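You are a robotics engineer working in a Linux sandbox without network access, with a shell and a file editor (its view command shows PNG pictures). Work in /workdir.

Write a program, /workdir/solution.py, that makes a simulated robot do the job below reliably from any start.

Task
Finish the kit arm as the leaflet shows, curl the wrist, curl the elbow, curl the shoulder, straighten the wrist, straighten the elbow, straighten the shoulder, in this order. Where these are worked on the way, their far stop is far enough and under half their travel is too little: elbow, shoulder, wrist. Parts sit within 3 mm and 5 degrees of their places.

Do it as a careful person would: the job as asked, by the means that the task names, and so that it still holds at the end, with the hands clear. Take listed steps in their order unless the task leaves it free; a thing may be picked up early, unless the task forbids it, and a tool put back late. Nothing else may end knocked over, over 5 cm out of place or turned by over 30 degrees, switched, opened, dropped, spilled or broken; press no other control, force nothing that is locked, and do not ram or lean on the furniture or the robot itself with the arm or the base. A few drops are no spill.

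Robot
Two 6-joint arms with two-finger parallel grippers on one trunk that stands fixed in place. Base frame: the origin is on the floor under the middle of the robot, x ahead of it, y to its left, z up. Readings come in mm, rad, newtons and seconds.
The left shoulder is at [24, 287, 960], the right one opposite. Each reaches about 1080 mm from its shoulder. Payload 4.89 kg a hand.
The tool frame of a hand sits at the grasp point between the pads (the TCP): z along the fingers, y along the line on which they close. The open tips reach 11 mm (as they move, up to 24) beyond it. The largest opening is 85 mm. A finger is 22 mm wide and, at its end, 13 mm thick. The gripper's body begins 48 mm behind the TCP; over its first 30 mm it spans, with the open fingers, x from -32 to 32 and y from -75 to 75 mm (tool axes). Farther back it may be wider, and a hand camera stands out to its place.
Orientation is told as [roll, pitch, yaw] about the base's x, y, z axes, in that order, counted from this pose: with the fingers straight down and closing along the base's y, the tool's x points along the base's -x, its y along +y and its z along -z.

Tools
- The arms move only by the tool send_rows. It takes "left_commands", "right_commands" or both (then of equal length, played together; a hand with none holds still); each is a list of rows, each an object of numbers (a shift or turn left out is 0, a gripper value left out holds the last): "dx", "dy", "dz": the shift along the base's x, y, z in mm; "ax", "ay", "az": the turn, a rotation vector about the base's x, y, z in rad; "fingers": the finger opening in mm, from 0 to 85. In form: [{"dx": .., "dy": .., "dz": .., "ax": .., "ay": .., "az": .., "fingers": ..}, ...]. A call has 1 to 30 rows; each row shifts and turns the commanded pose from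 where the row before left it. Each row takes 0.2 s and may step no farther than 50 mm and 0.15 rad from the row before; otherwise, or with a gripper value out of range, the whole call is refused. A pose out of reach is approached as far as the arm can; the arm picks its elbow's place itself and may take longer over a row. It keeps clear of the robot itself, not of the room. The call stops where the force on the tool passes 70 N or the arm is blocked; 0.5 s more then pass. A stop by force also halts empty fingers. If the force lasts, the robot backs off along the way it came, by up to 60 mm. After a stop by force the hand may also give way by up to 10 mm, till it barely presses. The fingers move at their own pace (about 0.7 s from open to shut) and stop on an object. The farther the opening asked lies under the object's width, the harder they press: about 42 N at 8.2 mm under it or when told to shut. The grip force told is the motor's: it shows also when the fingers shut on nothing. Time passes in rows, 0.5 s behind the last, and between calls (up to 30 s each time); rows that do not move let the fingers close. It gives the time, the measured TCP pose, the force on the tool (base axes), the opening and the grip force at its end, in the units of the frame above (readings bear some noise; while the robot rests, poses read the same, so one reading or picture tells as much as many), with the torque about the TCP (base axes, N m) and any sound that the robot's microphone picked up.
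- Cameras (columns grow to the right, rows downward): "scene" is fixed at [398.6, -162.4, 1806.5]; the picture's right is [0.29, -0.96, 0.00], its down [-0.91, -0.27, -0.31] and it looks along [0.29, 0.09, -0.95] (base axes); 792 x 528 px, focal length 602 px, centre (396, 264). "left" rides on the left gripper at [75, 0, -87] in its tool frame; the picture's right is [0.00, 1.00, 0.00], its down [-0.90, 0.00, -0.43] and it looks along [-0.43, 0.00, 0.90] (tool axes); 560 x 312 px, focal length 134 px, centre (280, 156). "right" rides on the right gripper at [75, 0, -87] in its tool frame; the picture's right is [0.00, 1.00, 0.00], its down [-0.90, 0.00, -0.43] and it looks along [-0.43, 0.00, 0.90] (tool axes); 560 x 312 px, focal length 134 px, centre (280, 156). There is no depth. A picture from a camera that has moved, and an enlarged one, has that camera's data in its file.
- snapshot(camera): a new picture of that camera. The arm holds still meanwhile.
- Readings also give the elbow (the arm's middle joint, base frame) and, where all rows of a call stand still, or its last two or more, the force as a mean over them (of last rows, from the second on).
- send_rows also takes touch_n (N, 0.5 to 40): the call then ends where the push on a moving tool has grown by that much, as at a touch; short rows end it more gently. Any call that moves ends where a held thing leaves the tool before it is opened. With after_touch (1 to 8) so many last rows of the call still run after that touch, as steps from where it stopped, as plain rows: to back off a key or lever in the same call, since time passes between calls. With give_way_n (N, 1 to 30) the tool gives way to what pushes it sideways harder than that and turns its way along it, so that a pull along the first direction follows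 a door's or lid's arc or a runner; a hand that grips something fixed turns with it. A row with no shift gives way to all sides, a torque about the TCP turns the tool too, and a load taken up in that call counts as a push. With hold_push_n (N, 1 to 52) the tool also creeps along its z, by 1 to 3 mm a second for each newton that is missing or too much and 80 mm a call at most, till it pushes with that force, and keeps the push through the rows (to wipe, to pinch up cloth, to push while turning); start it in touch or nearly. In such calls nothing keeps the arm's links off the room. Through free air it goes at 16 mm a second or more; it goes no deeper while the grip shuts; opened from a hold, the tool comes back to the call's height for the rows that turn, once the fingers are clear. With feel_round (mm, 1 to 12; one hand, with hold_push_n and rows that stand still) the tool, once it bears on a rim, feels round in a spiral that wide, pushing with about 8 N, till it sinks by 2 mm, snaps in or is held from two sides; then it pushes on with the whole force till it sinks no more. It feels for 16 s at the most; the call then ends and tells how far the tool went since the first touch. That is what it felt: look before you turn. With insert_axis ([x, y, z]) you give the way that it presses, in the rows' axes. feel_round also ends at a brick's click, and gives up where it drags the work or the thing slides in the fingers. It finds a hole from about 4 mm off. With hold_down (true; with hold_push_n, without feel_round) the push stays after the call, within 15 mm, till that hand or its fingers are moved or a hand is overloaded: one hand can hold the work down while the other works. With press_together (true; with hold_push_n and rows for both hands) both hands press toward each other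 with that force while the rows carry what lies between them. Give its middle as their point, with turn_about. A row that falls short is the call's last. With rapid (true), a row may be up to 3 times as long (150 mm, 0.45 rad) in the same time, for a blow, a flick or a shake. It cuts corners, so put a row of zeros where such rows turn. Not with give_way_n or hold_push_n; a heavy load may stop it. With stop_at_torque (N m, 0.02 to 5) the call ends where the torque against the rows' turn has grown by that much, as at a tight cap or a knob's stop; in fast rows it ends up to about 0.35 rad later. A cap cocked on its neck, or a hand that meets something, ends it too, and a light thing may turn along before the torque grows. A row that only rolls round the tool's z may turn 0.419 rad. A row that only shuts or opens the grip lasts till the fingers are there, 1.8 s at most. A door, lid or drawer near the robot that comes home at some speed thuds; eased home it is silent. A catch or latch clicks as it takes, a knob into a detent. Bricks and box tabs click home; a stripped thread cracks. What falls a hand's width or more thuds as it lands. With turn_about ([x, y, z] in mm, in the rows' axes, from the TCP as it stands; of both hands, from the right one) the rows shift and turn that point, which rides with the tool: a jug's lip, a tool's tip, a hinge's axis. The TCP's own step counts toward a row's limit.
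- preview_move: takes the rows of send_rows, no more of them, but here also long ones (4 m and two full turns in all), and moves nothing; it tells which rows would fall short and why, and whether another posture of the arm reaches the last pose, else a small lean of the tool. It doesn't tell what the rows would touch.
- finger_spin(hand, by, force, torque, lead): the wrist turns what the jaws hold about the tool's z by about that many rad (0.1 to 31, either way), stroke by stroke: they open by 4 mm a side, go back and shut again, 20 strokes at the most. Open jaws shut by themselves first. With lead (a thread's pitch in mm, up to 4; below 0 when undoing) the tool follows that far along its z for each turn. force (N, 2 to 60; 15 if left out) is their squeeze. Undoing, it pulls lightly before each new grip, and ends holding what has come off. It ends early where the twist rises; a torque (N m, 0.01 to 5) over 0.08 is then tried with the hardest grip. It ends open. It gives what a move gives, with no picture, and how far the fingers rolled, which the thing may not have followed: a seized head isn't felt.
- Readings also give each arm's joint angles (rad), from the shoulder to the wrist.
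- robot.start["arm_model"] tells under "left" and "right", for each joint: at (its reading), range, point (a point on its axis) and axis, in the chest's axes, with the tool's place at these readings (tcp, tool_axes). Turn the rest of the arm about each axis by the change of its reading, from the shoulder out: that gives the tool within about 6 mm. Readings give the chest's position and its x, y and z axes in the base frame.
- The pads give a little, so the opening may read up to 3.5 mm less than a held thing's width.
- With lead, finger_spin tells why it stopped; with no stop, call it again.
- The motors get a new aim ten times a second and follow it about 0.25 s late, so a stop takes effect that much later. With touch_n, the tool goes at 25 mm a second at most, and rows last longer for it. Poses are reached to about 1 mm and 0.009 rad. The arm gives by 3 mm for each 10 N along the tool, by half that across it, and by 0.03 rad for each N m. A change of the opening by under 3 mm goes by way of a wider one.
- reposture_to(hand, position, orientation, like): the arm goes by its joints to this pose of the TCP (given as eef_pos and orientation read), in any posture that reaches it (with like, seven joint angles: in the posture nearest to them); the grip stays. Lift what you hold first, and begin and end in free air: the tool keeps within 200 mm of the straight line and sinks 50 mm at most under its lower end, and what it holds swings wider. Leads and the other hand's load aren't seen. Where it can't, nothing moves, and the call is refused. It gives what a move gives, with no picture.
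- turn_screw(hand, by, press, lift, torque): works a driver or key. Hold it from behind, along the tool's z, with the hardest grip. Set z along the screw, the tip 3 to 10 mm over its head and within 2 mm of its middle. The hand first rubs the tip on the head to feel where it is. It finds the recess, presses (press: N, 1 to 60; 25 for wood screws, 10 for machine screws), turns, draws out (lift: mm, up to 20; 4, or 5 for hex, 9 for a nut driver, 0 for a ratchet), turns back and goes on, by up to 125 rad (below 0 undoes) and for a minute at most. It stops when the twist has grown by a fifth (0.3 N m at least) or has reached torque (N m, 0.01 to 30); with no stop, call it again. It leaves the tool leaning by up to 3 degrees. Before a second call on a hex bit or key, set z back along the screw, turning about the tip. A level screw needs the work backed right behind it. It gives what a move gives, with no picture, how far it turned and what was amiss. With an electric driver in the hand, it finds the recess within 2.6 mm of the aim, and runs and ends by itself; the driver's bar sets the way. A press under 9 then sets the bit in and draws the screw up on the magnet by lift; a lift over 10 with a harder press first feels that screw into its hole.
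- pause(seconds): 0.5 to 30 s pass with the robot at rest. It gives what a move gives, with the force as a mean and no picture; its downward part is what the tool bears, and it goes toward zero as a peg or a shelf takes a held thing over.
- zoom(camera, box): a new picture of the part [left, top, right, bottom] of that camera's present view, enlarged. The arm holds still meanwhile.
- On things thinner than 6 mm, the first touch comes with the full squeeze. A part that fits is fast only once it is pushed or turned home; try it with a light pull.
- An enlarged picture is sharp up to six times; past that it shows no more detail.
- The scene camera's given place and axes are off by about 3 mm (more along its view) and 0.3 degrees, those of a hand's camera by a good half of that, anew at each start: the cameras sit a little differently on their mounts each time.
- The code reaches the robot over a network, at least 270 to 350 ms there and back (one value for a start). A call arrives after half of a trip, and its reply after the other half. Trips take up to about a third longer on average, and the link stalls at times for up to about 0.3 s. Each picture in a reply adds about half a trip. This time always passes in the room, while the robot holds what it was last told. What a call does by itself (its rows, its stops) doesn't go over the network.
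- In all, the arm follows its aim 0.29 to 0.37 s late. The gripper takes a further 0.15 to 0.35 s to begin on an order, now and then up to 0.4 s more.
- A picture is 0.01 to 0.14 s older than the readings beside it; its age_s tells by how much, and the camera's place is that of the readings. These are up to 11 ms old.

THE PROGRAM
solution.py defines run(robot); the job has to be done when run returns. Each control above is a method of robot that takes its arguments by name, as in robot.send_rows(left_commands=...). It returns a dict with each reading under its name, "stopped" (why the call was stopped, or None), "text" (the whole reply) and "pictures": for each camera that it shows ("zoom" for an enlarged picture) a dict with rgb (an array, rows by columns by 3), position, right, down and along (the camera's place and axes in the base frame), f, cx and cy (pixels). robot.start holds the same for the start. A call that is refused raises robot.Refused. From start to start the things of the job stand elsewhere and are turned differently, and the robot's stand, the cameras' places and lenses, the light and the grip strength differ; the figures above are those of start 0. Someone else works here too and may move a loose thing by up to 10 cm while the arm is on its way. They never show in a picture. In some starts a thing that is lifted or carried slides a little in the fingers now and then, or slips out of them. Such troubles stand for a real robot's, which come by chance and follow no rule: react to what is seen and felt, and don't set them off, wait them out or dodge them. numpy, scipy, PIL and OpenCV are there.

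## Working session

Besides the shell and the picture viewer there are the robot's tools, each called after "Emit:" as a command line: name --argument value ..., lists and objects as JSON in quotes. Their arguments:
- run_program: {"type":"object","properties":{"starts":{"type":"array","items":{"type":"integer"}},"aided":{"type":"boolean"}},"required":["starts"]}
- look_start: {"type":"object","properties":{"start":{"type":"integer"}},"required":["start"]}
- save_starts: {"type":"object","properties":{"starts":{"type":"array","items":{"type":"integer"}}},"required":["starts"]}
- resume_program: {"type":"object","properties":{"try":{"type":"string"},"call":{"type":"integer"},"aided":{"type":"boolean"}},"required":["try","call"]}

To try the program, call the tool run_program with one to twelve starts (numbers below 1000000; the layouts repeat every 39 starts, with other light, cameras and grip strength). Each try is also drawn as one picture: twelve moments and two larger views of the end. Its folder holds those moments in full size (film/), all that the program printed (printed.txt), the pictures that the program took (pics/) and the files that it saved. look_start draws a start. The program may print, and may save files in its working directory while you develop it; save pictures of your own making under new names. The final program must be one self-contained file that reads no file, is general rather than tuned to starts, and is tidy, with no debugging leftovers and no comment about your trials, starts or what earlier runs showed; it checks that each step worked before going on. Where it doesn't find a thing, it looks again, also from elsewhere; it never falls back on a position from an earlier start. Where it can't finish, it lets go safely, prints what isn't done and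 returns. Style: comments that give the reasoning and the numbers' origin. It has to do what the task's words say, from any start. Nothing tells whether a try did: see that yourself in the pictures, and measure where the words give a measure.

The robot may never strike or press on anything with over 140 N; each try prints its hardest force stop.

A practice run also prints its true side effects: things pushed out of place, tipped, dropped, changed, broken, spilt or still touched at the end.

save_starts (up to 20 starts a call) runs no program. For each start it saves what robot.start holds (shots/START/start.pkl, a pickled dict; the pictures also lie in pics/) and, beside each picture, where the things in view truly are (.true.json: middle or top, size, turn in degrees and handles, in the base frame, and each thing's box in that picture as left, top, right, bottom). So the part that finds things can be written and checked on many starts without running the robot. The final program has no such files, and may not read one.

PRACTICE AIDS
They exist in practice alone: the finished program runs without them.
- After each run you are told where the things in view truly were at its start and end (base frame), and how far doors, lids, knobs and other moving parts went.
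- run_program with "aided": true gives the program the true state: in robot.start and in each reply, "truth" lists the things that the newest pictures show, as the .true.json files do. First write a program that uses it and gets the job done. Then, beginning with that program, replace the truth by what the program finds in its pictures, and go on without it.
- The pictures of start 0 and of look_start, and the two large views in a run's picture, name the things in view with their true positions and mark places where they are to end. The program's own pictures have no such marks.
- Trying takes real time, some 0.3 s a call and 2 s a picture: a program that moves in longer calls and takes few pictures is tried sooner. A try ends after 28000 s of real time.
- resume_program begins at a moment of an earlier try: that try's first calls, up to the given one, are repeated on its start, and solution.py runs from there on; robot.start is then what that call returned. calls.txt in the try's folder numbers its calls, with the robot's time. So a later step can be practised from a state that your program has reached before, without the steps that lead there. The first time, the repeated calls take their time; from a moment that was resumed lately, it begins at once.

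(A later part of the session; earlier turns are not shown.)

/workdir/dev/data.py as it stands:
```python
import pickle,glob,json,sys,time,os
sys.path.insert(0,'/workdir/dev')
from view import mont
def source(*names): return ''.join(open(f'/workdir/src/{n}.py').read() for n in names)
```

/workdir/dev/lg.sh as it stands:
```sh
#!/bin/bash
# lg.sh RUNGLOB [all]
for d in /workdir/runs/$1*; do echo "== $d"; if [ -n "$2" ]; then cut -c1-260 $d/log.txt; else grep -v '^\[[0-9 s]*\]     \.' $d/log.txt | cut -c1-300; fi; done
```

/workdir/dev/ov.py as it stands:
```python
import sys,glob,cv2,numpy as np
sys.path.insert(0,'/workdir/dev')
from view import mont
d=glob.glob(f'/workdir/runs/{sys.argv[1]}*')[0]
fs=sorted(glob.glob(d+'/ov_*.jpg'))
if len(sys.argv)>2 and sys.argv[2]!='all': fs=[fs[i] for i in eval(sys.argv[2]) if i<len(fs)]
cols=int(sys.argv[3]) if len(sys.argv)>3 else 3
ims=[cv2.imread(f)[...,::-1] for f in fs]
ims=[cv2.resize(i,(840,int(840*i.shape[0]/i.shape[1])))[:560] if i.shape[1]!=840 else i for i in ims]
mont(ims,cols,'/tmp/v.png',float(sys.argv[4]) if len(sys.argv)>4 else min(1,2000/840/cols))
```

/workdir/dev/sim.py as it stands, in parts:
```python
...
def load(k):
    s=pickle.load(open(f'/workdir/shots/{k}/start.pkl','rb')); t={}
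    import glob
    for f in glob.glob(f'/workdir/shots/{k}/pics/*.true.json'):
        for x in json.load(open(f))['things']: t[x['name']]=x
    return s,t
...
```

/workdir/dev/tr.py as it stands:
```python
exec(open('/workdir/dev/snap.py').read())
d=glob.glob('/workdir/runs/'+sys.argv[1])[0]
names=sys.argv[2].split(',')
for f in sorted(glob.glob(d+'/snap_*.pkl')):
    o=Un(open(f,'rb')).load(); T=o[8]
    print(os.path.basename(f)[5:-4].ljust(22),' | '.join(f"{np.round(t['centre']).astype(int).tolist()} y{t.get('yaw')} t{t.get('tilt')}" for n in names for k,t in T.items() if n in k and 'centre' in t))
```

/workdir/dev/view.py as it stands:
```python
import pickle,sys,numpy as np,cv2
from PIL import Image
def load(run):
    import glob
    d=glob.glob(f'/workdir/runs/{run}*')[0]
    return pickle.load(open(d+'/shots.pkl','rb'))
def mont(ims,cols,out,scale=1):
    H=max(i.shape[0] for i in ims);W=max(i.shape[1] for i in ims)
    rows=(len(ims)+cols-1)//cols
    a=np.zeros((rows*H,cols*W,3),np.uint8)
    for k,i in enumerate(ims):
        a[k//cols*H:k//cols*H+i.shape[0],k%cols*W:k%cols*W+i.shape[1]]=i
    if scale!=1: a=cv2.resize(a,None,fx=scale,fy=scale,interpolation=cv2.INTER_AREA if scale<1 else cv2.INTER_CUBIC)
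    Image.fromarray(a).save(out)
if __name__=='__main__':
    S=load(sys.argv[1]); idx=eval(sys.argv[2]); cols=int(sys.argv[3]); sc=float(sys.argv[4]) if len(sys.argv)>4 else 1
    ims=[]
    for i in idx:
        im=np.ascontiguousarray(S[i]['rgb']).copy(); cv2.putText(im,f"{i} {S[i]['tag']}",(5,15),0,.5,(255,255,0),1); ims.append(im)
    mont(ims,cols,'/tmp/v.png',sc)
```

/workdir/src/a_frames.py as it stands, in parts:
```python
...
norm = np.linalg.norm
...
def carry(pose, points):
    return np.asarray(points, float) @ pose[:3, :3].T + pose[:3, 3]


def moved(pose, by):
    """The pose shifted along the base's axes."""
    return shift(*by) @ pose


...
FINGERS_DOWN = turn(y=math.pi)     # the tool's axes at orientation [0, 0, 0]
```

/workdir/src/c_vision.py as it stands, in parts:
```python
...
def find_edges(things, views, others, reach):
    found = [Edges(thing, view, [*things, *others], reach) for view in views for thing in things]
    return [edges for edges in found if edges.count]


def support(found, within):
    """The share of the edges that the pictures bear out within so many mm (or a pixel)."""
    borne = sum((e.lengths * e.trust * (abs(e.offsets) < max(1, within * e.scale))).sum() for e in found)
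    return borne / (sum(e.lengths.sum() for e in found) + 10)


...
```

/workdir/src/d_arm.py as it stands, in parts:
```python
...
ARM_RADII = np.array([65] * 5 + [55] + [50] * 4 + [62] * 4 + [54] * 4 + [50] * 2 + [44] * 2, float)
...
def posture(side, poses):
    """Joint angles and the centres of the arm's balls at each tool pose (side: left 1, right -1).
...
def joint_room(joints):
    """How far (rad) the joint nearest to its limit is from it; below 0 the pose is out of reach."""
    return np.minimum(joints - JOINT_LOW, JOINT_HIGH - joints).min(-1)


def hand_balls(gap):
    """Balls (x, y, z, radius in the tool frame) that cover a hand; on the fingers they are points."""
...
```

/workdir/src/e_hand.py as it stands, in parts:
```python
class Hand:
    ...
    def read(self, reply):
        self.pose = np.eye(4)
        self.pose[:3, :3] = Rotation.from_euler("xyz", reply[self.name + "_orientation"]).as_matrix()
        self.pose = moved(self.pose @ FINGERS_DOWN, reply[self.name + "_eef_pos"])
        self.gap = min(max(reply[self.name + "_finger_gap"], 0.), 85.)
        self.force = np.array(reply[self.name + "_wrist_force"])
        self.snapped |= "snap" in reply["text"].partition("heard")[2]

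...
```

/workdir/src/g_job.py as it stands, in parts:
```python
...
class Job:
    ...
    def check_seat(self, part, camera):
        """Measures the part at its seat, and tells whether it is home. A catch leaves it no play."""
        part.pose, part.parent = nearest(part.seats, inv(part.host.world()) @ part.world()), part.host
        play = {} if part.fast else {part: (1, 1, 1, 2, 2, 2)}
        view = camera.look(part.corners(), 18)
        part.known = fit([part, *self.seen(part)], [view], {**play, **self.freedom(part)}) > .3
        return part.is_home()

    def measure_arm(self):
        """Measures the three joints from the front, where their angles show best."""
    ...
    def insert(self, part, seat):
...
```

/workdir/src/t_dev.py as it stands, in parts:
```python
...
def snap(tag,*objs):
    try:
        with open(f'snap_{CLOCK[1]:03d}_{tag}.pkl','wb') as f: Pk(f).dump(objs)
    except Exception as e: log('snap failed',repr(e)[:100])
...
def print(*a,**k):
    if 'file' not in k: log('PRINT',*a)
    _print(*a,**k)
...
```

View /tmp/v.png

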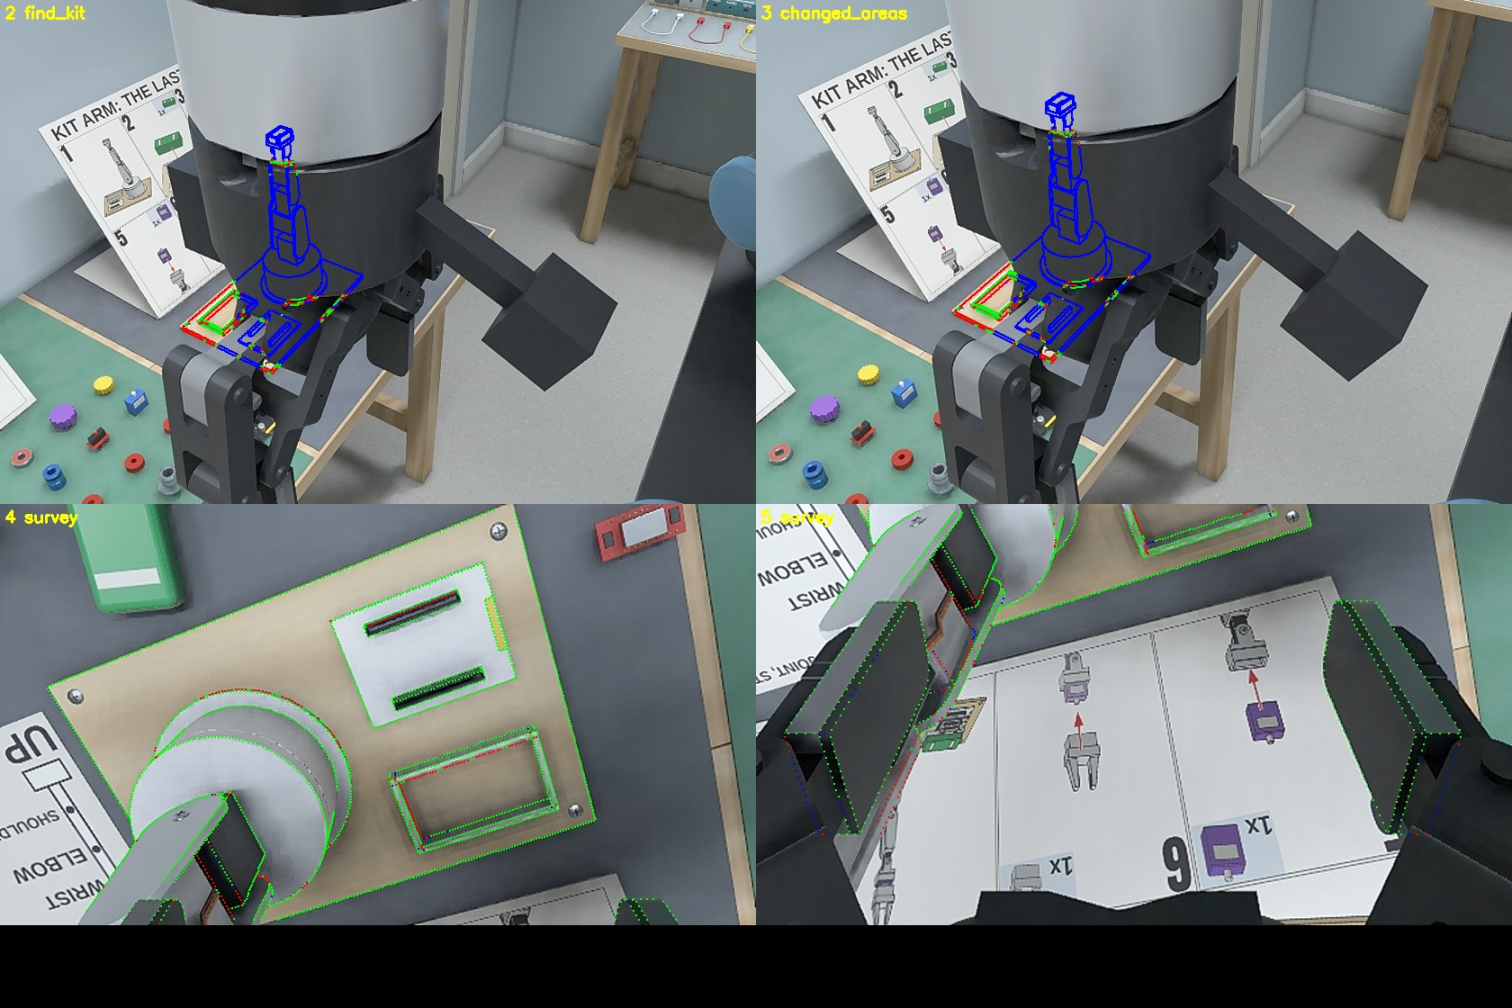

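```bash
cd /workdir; cat > dev/y4.py <<'E'
exec(open('/workdir/dev/snap.py').read())
np.set_printoptions(suppress=True,precision=2,linewidth=200)
for f in sorted(glob.glob('/workdir/shots/*/start.pkl'),key=lambda f:int(f.split('/')[3])):
    s=pickle.load(open(f,'rb')); p=s['pictures']['scene']
    T={t['name']:t for t in json.load(open(glob.glob(os.path.dirname(f)+'/pics/*scene.true.json')[0]))} if 0 else {}
    print(f.split('/')[3],np.round(p['position']),np.array(p['along']),round(p['f']),p['rgb'].shape[:2],np.round(s['left_eef_pos']),np.round(s['right_eef_pos']))
E
python dev/y4.py; cat dev/sim.py; cat dev/park.py | head -40
```

```text
0 [ 399. -162. 1806.] [ 0.29  0.09 -0.95] 602 (528, 792) [ 439.  178. 1235.] [ 497. -259. 1222.]
1 [ 223.  117. 1810.] [ 0.27 -0.12 -0.96] 646 (528, 792) [ 462.  108. 1162.] [ 482. -285. 1225.]
2 [ 482.  305. 1813.] [ 0.15 -0.23 -0.96] 685 (528, 792) [ 446.  160. 1216.] [ 455. -134. 1184.]
3 [ 244.   79. 1791.] [ 0.39  0.05 -0.92] 725 (528, 792) [ 473.  300. 1222.] [ 463. -104. 1182.]
4 [ 389.  -95. 1778.] [ 0.39  0.09 -0.91] 725 (528, 792) [ 536.  165. 1184.] [ 595. -297. 1163.]
5 [ 262.   18. 1802.] [ 0.28 -0.01 -0.96] 552 (528, 792) [ 492.  269. 1188.] [ 509. -234. 1218.]
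6 [ 480.   74. 1833.] [ 0.15 -0.1  -0.98] 625 (528, 792) [ 529.  185. 1160.] [ 573. -290. 1169.]
7 [ 522.  146. 1833.] [ 0.1  -0.11 -0.99] 652 (528, 792) [ 581.  238. 1146.] [ 522. -205. 1175.]
8 [ 178.  196. 1775.] [ 0.38 -0.1  -0.92] 674 (528, 792) [ 608.  370. 1154.] [ 376.  -96. 1232.]
9 [ 149.  -85. 1815.] [ 0.28  0.01 -0.96] 590 (528, 792) [ 516.  219. 1208.] [ 587. -246. 1170.]
10 [ 192.   19. 1816.] [ 0.22  0.01 -0.98] 711 (528, 792) [ 444.  168. 1227.] [ 456. -130. 1196.]
11 [ 401.   11. 1796.] [ 0.33 -0.04 -0.94] 657 (528, 792) [ 453.  139. 1240.] [ 508. -235. 1154.]
12 [ 269.  -70. 1805.] [ 0.31  0.13 -0.94] 725 (528, 792) [ 510.  233. 1183.] [ 524. -200. 1179.]
13 [ 362.   79. 1800.] [ 0.37 -0.12 -0.92] 725 (528, 792) [ 539.  152. 1176.] [ 525. -196. 1161.]
14 [ 343.  245. 1822.] [ 0.18 -0.14 -0.97] 651 (528, 792) [ 478.  293. 1234.] [ 467.  -84. 1144.]
15 [ 185.  566. 1448.] [ 0.4  -0.67 -0.63] 725 (528, 792) [ 527.  190. 1172.] [ 518. -216. 1185.]
16 [ 599.  211. 1812.] [ 0.11 -0.26 -0.96] 725 (528, 792) [ 512.  228. 1209.] [ 499. -255. 1155.]
17 [ 402.   14. 1818.] [ 0.22 -0.14 -0.97] 725 (528, 792) [ 530.  182. 1196.] [ 610. -303. 1144.]
18 [ 263.   91. 1803.] [ 0.24 -0.13 -0.96] 675 (528, 792) [ 454.  138. 1226.] [ 443. -168. 1234.]
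19 [ 156.   25. 1804.] [ 0.3  -0.01 -0.95] 628 (528, 792) [ 511.  230. 1225.] [ 563. -269. 1164.]
39 [ 519.   56. 1823.] [ 0.17 -0.15 -0.98] 699 (528, 792) [ 449.  153. 1208.] [ 545. -331. 1211.]
40 [ 199.   20. 1820.] [ 0.29 -0.06 -0.96] 627 (528, 792) [ 541.  147. 1172.] [ 580. -412. 1173.]
41 [ 267.  107. 1797.] [ 0.33 -0.08 -0.94] 725 (528, 792) [ 485.  281. 1144.] [ 535. -166. 1171.]
42 [ 244.  136. 1800.] [ 0.34 -0.12 -0.93] 652 (528, 792) [ 602.  276. 1137.] [ 519. -212. 1168.]
43 [ 328.  -64. 1789.] [ 0.46  0.06 -0.89] 725 (528, 792) [ 378.   88. 1226.] [ 500. -252. 1189.]
44 [ 403.  179. 1840.] [ 0.12 -0.1  -0.99] 642 (528, 792) [ 582.  302. 1142.] [ 516. -220. 1153.]
45 [ 818.  602. 1521.] [-0.22 -0.75 -0.62] 548 (528, 792) [ 536.  164. 1166.] [ 547. -402. 1191.]
46 [ 341.  138. 1794.] [ 0.29 -0.15 -0.95] 578 (528, 792) [ 511.  231. 1184.] [ 525. -196. 1150.]
47 [ 214.   58. 1792.] [ 0.36  0.04 -0.93] 725 (528, 792) [ 598.  385. 1143.] [ 452. -144. 1227.]
48 [ 206. -248. 1798.] [ 0.22  0.2  -0.96] 566 (528, 792) [ 452.  143. 1191.] [ 512. -229. 1170.]
"""offline planner test: perfect robot, vision replaced by truth"""
import pickle,sys,json,time,warnings
warnings.simplefilter('ignore')
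sys.path.insert(0,'/workdir/dev')
from data import source
exec(source('a_frames','b_shapes','c_vision','c2_scan','d_arm','e_hand','f_plan','g_job'))
NAMES=['green battery pack','black servo board','red receiver stick','purple claw servo','white claw']
def load(k):
    s=pickle.load(open(f'/workdir/shots/{k}/start.pkl','rb')); t={}
    import glob
    for f in glob.glob(f'/workdir/shots/{k}/pics/*.true.json'):
        for x in json.load(open(f))['things']: t[x['name']]=x
    return s,t
class Fake:
    class Refused(Exception): pass
    def __init__(s,start):
        s.start=start; s.r=dict(start); s.t=0; s.calls=0; s.job=None; s.minroom=9
    def send_rows(s,left_commands=None,right_commands=None,**o):
        n='left' if left_commands else 'right'; rows=left_commands or right_commands
        assert len(rows)<=30
        R=Rotation.from_euler('xyz',s.r[n+'_orientation']); p=np.array(s.r[n+'_eef_pos'],float); r=dict(s.r); qs=[]
        for w in rows:
            d=np.array([w['dx'],w['dy'],w['dz']]); a=np.array([w['ax'],w['ay'],w['az']])
            assert norm(d)<=50 and norm(a)<=.15,(d,a)
            p=p+d; R=Rotation.from_rotvec(a)*R
            T=np.eye(4); T[:3,:3]=R.as_matrix(); T=moved(T@FINGERS_DOWN,p); qs.append(posture(1 if n=='left' else -1,T)[0][0])
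            if 'fingers' in w: r[n+'_finger_gap']=max(w['fingers'],s.job.width)
            s.t+=max(.2,norm(d)/25 if 'touch_n' in o else 0)
        qs=np.array(qs)
        if joint_room(qs).min()<-.05: print('  !! joint limit',[f.name for f in __import__('traceback').extract_stack()][-7:-1],joint_room(qs).round(2),joint_room(qs).min(),qs[joint_room(qs).argmin()].round(2))
        if len(qs)>1 and abs(np.diff(qs,axis=0)).max()>.45: print('  !! joint jump',abs(np.diff(qs,axis=0)).max(0).round(2))
        s.t+=1; s.calls+=1
        r[n+'_eef_pos']=p; r[n+'_orientation']=R.as_euler('xyz'); r['stopped']=None; r['text']=''; s.r=r; return r
class SJob(Job):
    def find_kit(s):
        sh=s.truth['shoulder']; s.kit.pose=shift(*sh['pivot'][:2],742)@turn(z=math.atan2(sh['axis'][1],sh['axis'][0])); s.park_both()
    def take_stock(s):
        for p,n in zip(s.parts,NAMES):
            t=s.truth[n]; p.pose=shift(*t['centre'][:2],742)@turn(z=t['yaw']*DEG); p.attach(s.kit); p.known=True
    def survey(s):
        for distance, heading in (300, 0), (190, 70 * DEG), (190, -70 * DEG):
            s.stand_before([-10, 85, 10], distance, heading, hands=[s.hand])
        s.hand.surveyed=True
    def confirm(s,p): return True
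    def measure_load(s,*a): pass
    def press_home(s,part,seat):
        s.hand.go(seat@inv(part.pose)); part.fast=part.catch; return True
    def check_seat(s,part,cam):
        part.attach(part.host); return part.is_home()
    def measure_arm(s):
        riders = [thing for thing in s.seen() if thing.rides_on(s.links[0])]
        points = np.vstack([thing.corners() for thing in riders])
        middle = carry(inv(s.kit.pose), (points.min(0) + points.max(0)) / 2)
        s.stand_before(middle, 300, lean=45 * DEG)
    def plan(s,part):
        r=Job.plan(s,part); g=r[0]; s.width=g.width
        tl=[round(math.degrees(math.acos(np.clip(-(T@g.pose)[2,2],-1,1)))) for T in (part.world(),r[1])]
        hold=(inv(g.pose)@shift(z=part.grip_height))[:3,3]
        e=f"{part.name}:{g.hand.name[0]} w{g.width:.0f} t{tl} h{tip_reach(g.width)-hold[2]:.0f}/{hold[0]:.0f}{' REGRIP' if r[2] is None else ''}"
        if e not in s.log[-1:]: s.log.append(e)
        return r
    def set_down(s,part,goal):
        s.travel(part.over(goal)@inv(part.pose)); s.hand.go(goal@inv(part.pose)); s.let_go()
_route=route
def route(*a):
    t=time.time(); r=_route(*a); t=time.time()-t
    if not r or t>8: print(f'  route {t:.1f}s',r and [T[:3,3].round().tolist() for T in r],'' if r else [T[:3,3].round().tolist() for T in a[1:3]])
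    return r
_pb=plan_bend
def plan_bend(hands,link,goal,things):
    r=_pb(hands,link,goal,things)
    if r: JOB.width=r[0].width
    if r: JOB.log.append(f"{link.name[:2]}:{r[0].hand.name[0]} w{r[0].width:.0f} {r[1]/DEG:.0f}")
    return r
if __name__=='__main__':
  for k in eval(sys.argv[1]):
    st,t=load(k); rb=Fake(st); JOB=j=SJob(rb); rb.job=j; j.truth=t; j.log=[]; j.width=0; t0=time.time()
    print('==',k,t['shoulder']['pivot'],t['shoulder']['axis'])
    try: j.work()
    except (Trouble,KeyError) as e: print('  FAILED',repr(e))
    print('  ','; '.join(j.log)); print(f'   robot {rb.t:.0f}s calls {rb.calls} cpu {time.time()-t0:.0f}')
import pickle,sys,json
exec(open('/workdir/src/a_frames.py').read()+open('/workdir/src/b_shapes.py').read()+open('/workdir/src/d_arm.py').read())
def down(x,y,z,a=0,tilt=0): return shift(x,y,z)@turn(z=a*DEG)@FINGERS_DOWN@turn(y=tilt*DEG)
S=[]
for k in list(range(20))+list(range(39,49)):
    s=pickle.load(open(f'/workdir/shots/{k}/start.pkl','rb')); t={x['name']:x for x in json.load(open(f'/workdir/shots/{k}/pics/000_scene.true.json'))['things']}
    sh=t['shoulder']; K=shift(*sh['pivot'][:2],742)@turn(z=math.atan2(sh['axis'][1],sh['axis'][0])); S.append((k,s,K))
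if __name__=='__main__':
  k,s,K=S[0]
  for side,n in ((1,'left'),(-1,'right')):
    q,b=posture(side,down(*s[n+'_eef_pos'])); print(q.round(3),s[n+'_joint angles'],b[0,[0,4,10]].round(),s[n+'_elbow'])
  T=shift(645,-117,875); z=np.array([.82,-.54,-.2]); z/=norm(z); x=np.cross([0,1,0],z); x/=norm(x); T[:3,:3]=np.array([x,np.cross(z,x),z]).T
  print(posture(1,T)[1][0,9:16].round())
  g=np.array([(x,y,0) for x in range(-200,101,25) for y in range(-260,241,25)])
  for P in [(330,430,1200),(280,400,1200),(250,450,1200),(200,500,1200),(250,550,1200),(150,600,1200),(300,500,1100),(250,500,1100),(200,650,1150)]:
    out=[]
    for side in (1,-1):
        T=down(P[0],side*P[1],P[2],0); q,b=posture(side,T); hb=hand_balls(85); c=np.vstack([b[0],carry(T,hb[:,:3])]); r=np.r_[ARM_RADII,hb[:,3]]
        occ=[];wall=[]
        for k,s,K in S:
            e=np.array(s['pictures']['scene']['position']); d=carry(K,g)-e; d/=norm(d,axis=1)[:,None]
            w=c-e; dist=np.sqrt(np.maximum((w*w).sum(1)[None]-(d@w.T)**2,0)); occ.append(round(100*(dist<r).any(1).mean())); wall.append((330-carry(inv(K),c)[:,0]-r).min())
        print(P,side,q.round(2),[(k,o) for (k,_,_),o in zip(S,occ) if o],'wall',round(min(wall)))
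```

```bash
cd /workdir; cat > dev/y5.py <<'E'
exec(open('/workdir/dev/snap.py').read())
np.set_printoptions(suppress=True,precision=2,linewidth=200)
for k in (15,45,2,16):
    s=pickle.load(open(f'/workdir/shots/{k}/start.pkl','rb')); p=s['pictures']['scene']; e=np.array(p['position']); al=np.array(p['along'])
    mid=e+al*(740-e[2])/al[2]; g=np.array([mid+(x,y,0) for x in range(-200,201,50) for y in range(-250,251,50)])
    t={x['name']:x for x in json.load(open(f'/workdir/shots/{k}/pics/000_scene.true.json'))['things']}
    print(k,mid,t['shoulder']['pivot'],t['shoulder']['axis'])
    res=[]
    for P in itertools.product((-50,100,200,300,400),(200,300,410,550,650,750),(1120,1200,1300)):
        T=moved(FINGERS_DOWN,P); q,b=posture(1,T); hb=hand_balls(85); c=np.vstack([b[0],carry(T,hb[:,:3])]); r=np.r_[ARM_RADII,hb[:,3]]
        if joint_room(q)[0]<.15: continue
        d=g-e; d/=norm(d,axis=1)[:,None]; w=c-e; al_=(d@w.T); dist=np.sqrt(np.maximum((w*w).sum(1)[None]-al_**2,0))
        res.append((round(100*((dist<r)&(al_>0)).any(1).mean()),round(norm(np.array(P)-(300,410,1200))),P,round(float((norm(w,axis=1)-r).min()))))
    print(sorted(res)[:7]); print([r for r in res if r[1]==0])
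E
python dev/y5.py; python - <<'E'
import sys; sys.path.insert(0,'/workdir/dev')
from view import mont
import cv2
mont([cv2.imread(f'/workdir/shots/{k}/pics/000_scene.png')[...,::-1] for k in (15,45)],2,'/tmp/v.png',1)
E
```

```text
15 [ 642.68 -188.04  740.  ] [708.0, -50.0, 827.0] [1.0, 0.0, 0.0]
[(0, 141, (400, 410, 1300), 57), (0, 149, (200, 300, 1200), 90), (0, 149, (300, 300, 1300), 81), (0, 179, (200, 300, 1300), 117), (0, 179, (400, 300, 1300), 96), (0, 199, (400, 550, 1300), 20), (0, 200, (100, 410, 1200), 124)]
[(83, 0, (300, 410, 1200), 27)]
45 [ 542.07 -334.29  740.  ] [748.0, -112.0, 827.0] [0.71, -0.71, 0.0]
[(0, 0, (300, 410, 1200), 501), (0, 80, (300, 410, 1120), 515), (0, 100, (200, 410, 1200), 596), (0, 100, (300, 410, 1300), 499), (0, 100, (400, 410, 1200), 409), (0, 110, (300, 300, 1200), 548), (0, 128, (200, 410, 1120), 607)]
[(0, 0, (300, 410, 1200), 501)]
2 [645.79  52.07 740.  ] [642.0, -6.0, 827.0] [0.71, -0.71, 0.0]
[(0, 0, (300, 410, 1200), 351), (0, 80, (300, 410, 1120), 421), (0, 100, (200, 410, 1200), 405), (0, 100, (300, 410, 1300), 270), (0, 100, (400, 410, 1200), 317), (0, 110, (300, 300, 1200), 337), (0, 128, (200, 410, 1120), 468)]
[(0, 0, (300, 410, 1200), 351)]
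16 [718.92 -75.04 740.  ] [819.0, -41.0, 827.0] [0.71, -0.71, 0.0]
[(0, 0, (300, 410, 1200), 444), (0, 80, (300, 410, 1120), 503), (0, 100, (200, 410, 1200), 510), (0, 100, (300, 410, 1300), 381), (0, 100, (400, 410, 1200), 392), (0, 110, (300, 300, 1200), 411), (0, 128, (200, 410, 1120), 562)]
[(0, 0, (300, 410, 1200), 444)]
```

View /tmp/v.png

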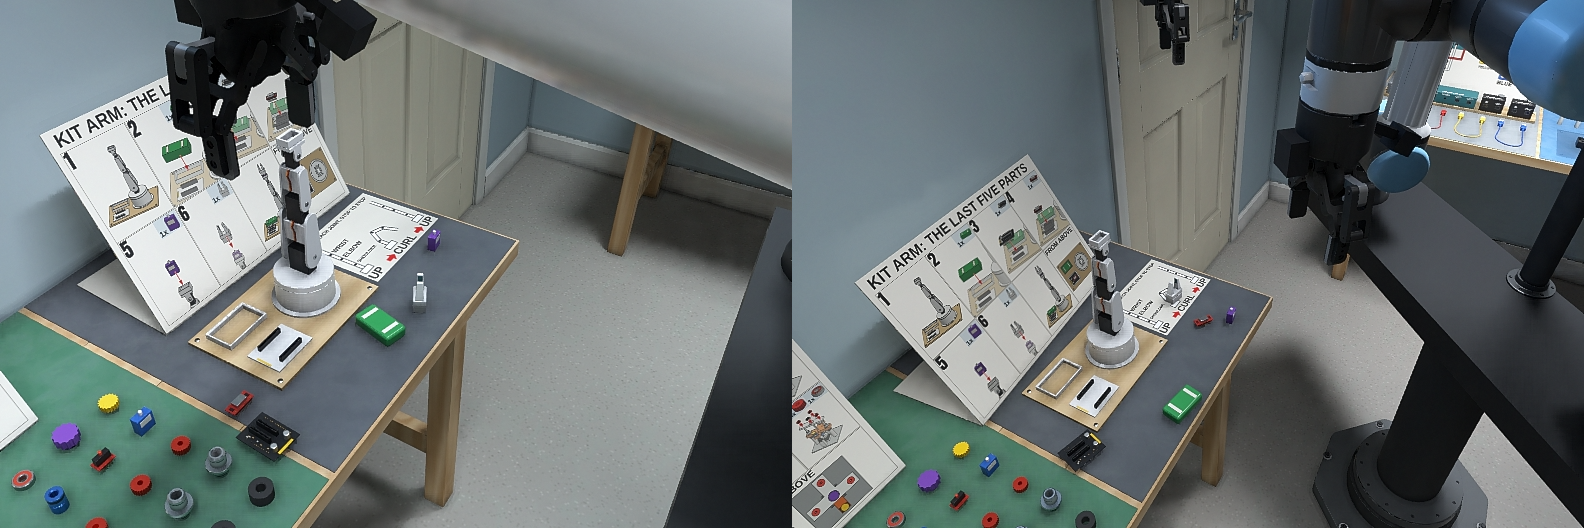

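```bash
cd /workdir; cat > dev/y6.py <<'E'
exec(open('/workdir/dev/snap.py').read())
for d in sorted(glob.glob('/workdir/runs/017*')):
    out=[]
    for f in sorted(glob.glob(d+'/snap_*measure_arm.pkl'))[::2]:
        views,things,kit,hand,before,parts,links,args,T,_=load(f)
        r=[]
        for p in parts[3:]:
            r.append(support(find_edges([p],views[1:],things,.4),.3))
        out.append('/'.join(f'{x:.2f}' for x in r))
    if out: print(d[-10:],*out)
    out=[]
    for f in sorted(glob.glob(d+'/snap_*check_seat.pkl')):
        views,things,kit,hand,before,parts,links,args,T,_=load(f); p=args[0]
        others=[t for t in things if t is not p]
        def ev(ts):
            F=find_edges(ts,views,[],.4); b=sum((e.lengths*e.trust*(abs(e.offsets)<max(1,.3*e.scale))).sum() for e in F); return b,sum(e.lengths.sum() for e in F)
        a,b=ev(things),ev(others); out.append(f'{p.name[:7]} {support(find_edges([p],views,things,.4),.3):.2f} {a[0]-b[0]:.0f}/{a[1]-b[1]:.0f};')
    print('   ',*out)
E
python dev/y6.py; python dev/ov.py 017_start4 "[53,55,59]" 3
```

```text
    battery 0.75 192/121;
017_start1 0.60/0.48 0.69/0.56 0.42/0.64 0.68/0.43 0.64/0.54
    battery 0.66 166/161; servo b 0.57 346/412; receive 0.41 140/255; claw se 0.51 98/112; claw 0.45 205/151;
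    battery 0.76 203/206; servo b 0.63 381/412; receive 0.66 242/260;
17_start11 0.73/0.61 0.71/0.58 0.42/0.62 0.72/0.61
    battery 0.78 213/63; servo b 0.66 393/413; receive 0.68 245/262; claw se 0.66 89/91; claw 0.54 223/22;
    battery 0.86 318/248;
    battery 0.81 211/66; servo b 0.77 436/437; receive 0.55 192/262; claw se 0.66 116/112;
017_start4 0.83/0.26 0.64/0.25 0.22/0.24 0.80/0.21 0.84/0.17 0.83/0.34
    battery 0.86 238/17; servo b 0.76 465/421; receive 0.35 97/215; claw se 0.38 57/113; claw 0.39 -111/97;
017_start7 0.77/0.56 0.76/0.64 0.76/0.69 0.78/0.69
    battery 0.82 224/68; servo b 0.70 407/440; receive 0.48 157/258; claw se 0.67 110/87; claw 0.60 252/115;
```

View /tmp/v.png

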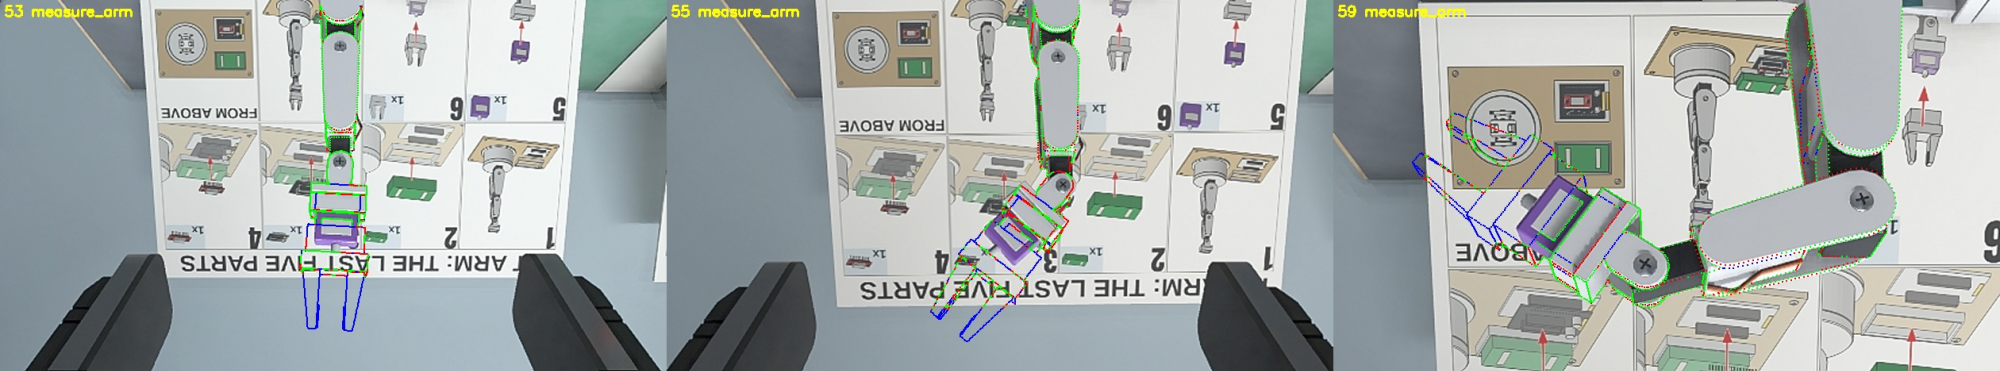

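```bash
cd /workdir; dev/lg.sh 017_start10 all | sed -n '/^\[64 /,/^\[72 /p;/^\[128 /,/^\[138 /p;/^\[58[5-9] /,/^\[594 /p' | grep -v search | cut -c1-170; python dev/tr.py 017_start10 purple,board | cut -c1-100 | sort -n| uniq -f1 | head; head -1 runs/017_start10/log.txt | cut -c1-120; grep -n '^13[4-7] ' runs/017_start10/calls.txt
```

```text
[64 141s]     . l 17  28.0 [356.7, -109.8, 825.4] F [-1.0, -0.5, -0.6] T [-0.01, 0.0, -0.02] gap 28.0 0.1  
[65 141s] confirm receiver ->  True err [ 0.7  0.2 -0.8] yaw 0.5 tilt 0/0 share 0.09 ov21-21 cpu 1
[65 141s] approach receiver ->    cpu 1
[66 146s]     . l 10 {'touch_n': 6}  [356.4, -107.9, 772.8] F [-0.2, -0.1, -0.8] T [0.01, 0.01, -0.01] gap 28.0 0.0  
[67 147s]     . l 1   [355.3, -108.2, 771.3] F [0.7, 0.3, -0.6] T [0.0, 0.0, 0.03] gap 28.0 0.0  
[68 148s]     . l 1   [355.5, -108.9, 770.2] F [-0.4, 0.6, 0.1] T [0.05, 0.02, 0.01] gap 28.0 0.0  
[69 150s]     . l 3  0.0 [355.6, -108.7, 770.4] F [-0.4, 0.1, -0.6] T [0.01, -0.03, -0.02] gap 15.9 21.3  
[70 154s]     . l 13 {'touch_n': 8}  [355.3, -107.7, 831.0] F [-0.2, 0.2, -0.6] T [0.02, 0.03, -0.02] gap 15.9 20.8  
[70 154s] pick_up receiver ->  gap 15.9  cpu 0
[71 157s]     . l 16   [406.5, 37.5, 834.5] F [0.3, -2.5, -0.1] T [0.14, -0.1, 0.04] gap 0.1 17.4 stopped in row 9 (left hand): the held thing left the tool; the commande
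[71 157s] PRINT the left hand was stopped: stopped in row 9 (left hand): the held thing left the tool; the commanded pose is now the measured one
[72 158s]     . l 3  0.0 [406.2, 36.2, 833.9] F [-0.8, 0.3, 0.3] T [-0.01, -0.03, 0.02] gap 0.1 17.4  
[128 285s]     . r 15  24.25 [537.5, -87.8, 832.2] F [-0.4, -0.9, -0.4] T [-0.01, -0.03, 0.0] gap 24.1 0.1  
[129 285s] confirm claw servo ->  True err [ 2.   0.1 -1.7] yaw -0.3 tilt 0/0 share 0.19 ov39-39 cpu 1
[129 285s] approach claw servo ->    cpu 10
[130 289s]     . r 10 {'touch_n': 6}  [537.8, -87.2, 780.2] F [0.5, 0.7, -0.3] T [-0.01, -0.03, 0.01] gap 24.1 0.0  
[131 290s]     . r 1   [537.5, -87.2, 779.2] F [0.7, -0.3, 0.8] T [-0.03, 0.01, 0.01] gap 24.1 0.0  
[132 292s]     . r 1   [536.5, -86.3, 778.3] F [0.0, -0.3, -0.3] T [-0.01, 0.01, -0.02] gap 24.1 0.0  
[133 293s]     . r 1   [536.5, -86.9, 778.1] F [-0.4, 0.3, -0.4] T [0.01, -0.01, -0.03] gap 24.1 0.0  
[134 295s]     . r 3  0.0 [536.6, -86.8, 778.1] F [-0.4, 0.5, 0.1] T [-0.01, 0.02, 0.01] gap 12.5 20.9  
[135 299s]     . r 13 {'touch_n': 8}  [536.7, -87.0, 839.0] F [0.5, -0.5, -0.6] T [0.01, 0.03, 0.02] gap 12.5 21.1  
[135 299s] pick_up claw servo ->  gap 12.5  cpu 0
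[136 307s]     . r 30   [517.3, -2.0, 1037.1] F [0.6, -0.3, -0.2] T [-0.04, -0.01, -0.01] gap 0.0 16.9  heard: thud
[137 308s]     . r 11   [517.5, -2.1, 1036.9] F [-0.8, 0.0, 0.4] T [0.0, 0.02, -0.01] gap 0.0 17.1 stopped in row 1 (right hand): the held thing left the tool; the comman
[137 308s] PRINT the right hand was stopped: stopped in row 1 (right hand): the held thing left the tool; the commanded pose is now the measured one
[138 309s]     . r 3  0.0 [517.4, -2.1, 1037.1] F [-0.1, -0.5, 1.0] T [0.02, -0.05, 0.0] gap 0.0 17.3  
[585 1164s]     . r 3  0.0 [508.4, 49.3, 1037.4] F [-0.3, -0.9, 0.7] T [0.01, -0.03, -0.02] gap 12.6 20.1  
[586 1166s]     . r 3   [508.5, 49.4, 1037.2] F [-3.2, -0.7, 6.3] T [-0.05, 0.06, 0.01] gap 12.6 21.0  
[587 1168s]     . r 3   [508.3, 49.5, 1037.0] F [-0.7, -1.4, 12.1] T [-0.09, -0.01, 0.0] gap 12.6 21.1  
[588 1169s]     . r 3   [508.3, 49.7, 1037.0] F [-5.0, -1.3, 19.5] T [-0.12, 0.11, -0.03] gap 11.7 20.4  
[589 1170s]     . r 1   [508.3, 49.3, 1037.1] F [-0.7, 1.4, 2.5] T [0.04, -0.01, -0.01] gap 11.7 20.7  
[589 1170s] press claw servo ->  1.5 -0.8 -0.1 | -0.5 0.4 -0.0 snapped False  cpu 0
[589 1170s] press_home claw servo ->  False at 1.5 -0.8 -0.1 | -0.5 0.4 -0.0  cpu 0
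[590 1173s]     . r 6   [509.5, 52.4, 1061.8] F [0.5, 0.3, -0.4] T [-0.01, 0.01, 0.03] gap 11.7 21.1  
[590 1173s] PRINT the claw servo does not go in
[591 1174s]     . r 3  0.0 [509.6, 52.4, 1061.9] F [-0.6, 0.2, 0.1] T [0.0, 0.0, -0.01] gap 11.7 20.2  
[592 1182s]     . r 30   [455.9, 14.0, 1008.0] F [-1.3, -0.7, -0.5] T [0.01, -0.01, -0.01] gap 0.0 16.0  heard: thud
[593 1183s]     . r 18   [455.8, 14.0, 1008.0] F [0.2, -0.2, 1.1] T [-0.02, -0.03, 0.02] gap 0.0 15.8 stopped in row 1 (right hand): the held thing left the tool; the com
[593 1183s] set_down claw servo -> FAIL Trouble('the right hand was stopped: stopped in row 1 (right hand): the held thing left the tool; the commanded pose is now the me
[593 1183s] PRINT the right hand was stopped: stopped in row 1 (right hand): the held thing left the tool; the commanded pose is now the measured one
[594 1185s]     . r 3  0.0 [455.9, 13.9, 1008.1] F [-0.3, 0.5, -0.4] T [-0.04, -0.01, 0.0] gap 0.0 14.9  
005_find_kit           [535, -87, 759] y-14.0 t0 | [356, 197, 751] y15.0 t0
012_take_stock         [535, -87, 759] y-14.0 t0 | [356, 197, 751] y15.0 t0
021_survey             [535, -87, 759] y-14.0 t0 | [356, 197, 751] y15.0 t0
023_confirm            [535, -87, 759] y-14.0 t0 | [356, 197, 751] y15.0 t0
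033_measure_load       [535, -87, 759] y-14.0 t0 | [593, 403, 752] y-90.0 t0 | [356, 197, 751] y15.0
043_check_seat         [535, -87, 759] y-14.0 t0 | [593, 403, 752] y-90.0 t0 | [356, 197, 751] y15.0
045_confirm            [535, -87, 759] y-14.0 t0 | [593, 403, 752] y-90.0 t0 | [356, 197, 751] y15.0
052_measure_load       [535, -87, 759] y-14.0 t0 | [593, 403, 752] y-90.0 t0 | [474, 155, 785] y-90.
063_check_seat         [535, -87, 759] y-14.0 t0 | [593, 403, 752] y-90.0 t0 | [473, 155, 763] y-90.
065_confirm            [535, -87, 759] y-14.0 t0 | [593, 403, 752] y-90.0 t0 | [473, 155, 763] y-90.
[3 3s]     . l 7   [299.7, 409.1, 1199.8] F [0.1, -0.5, 0.3] T [-0.01, 0.01, -0.02] gap 85.3 0.0  
134:134 295.1 s send_rows
135:135 298.7 s send_rows
136:136 306.6 s send_rows
137:137 307.6 s send_rows
```

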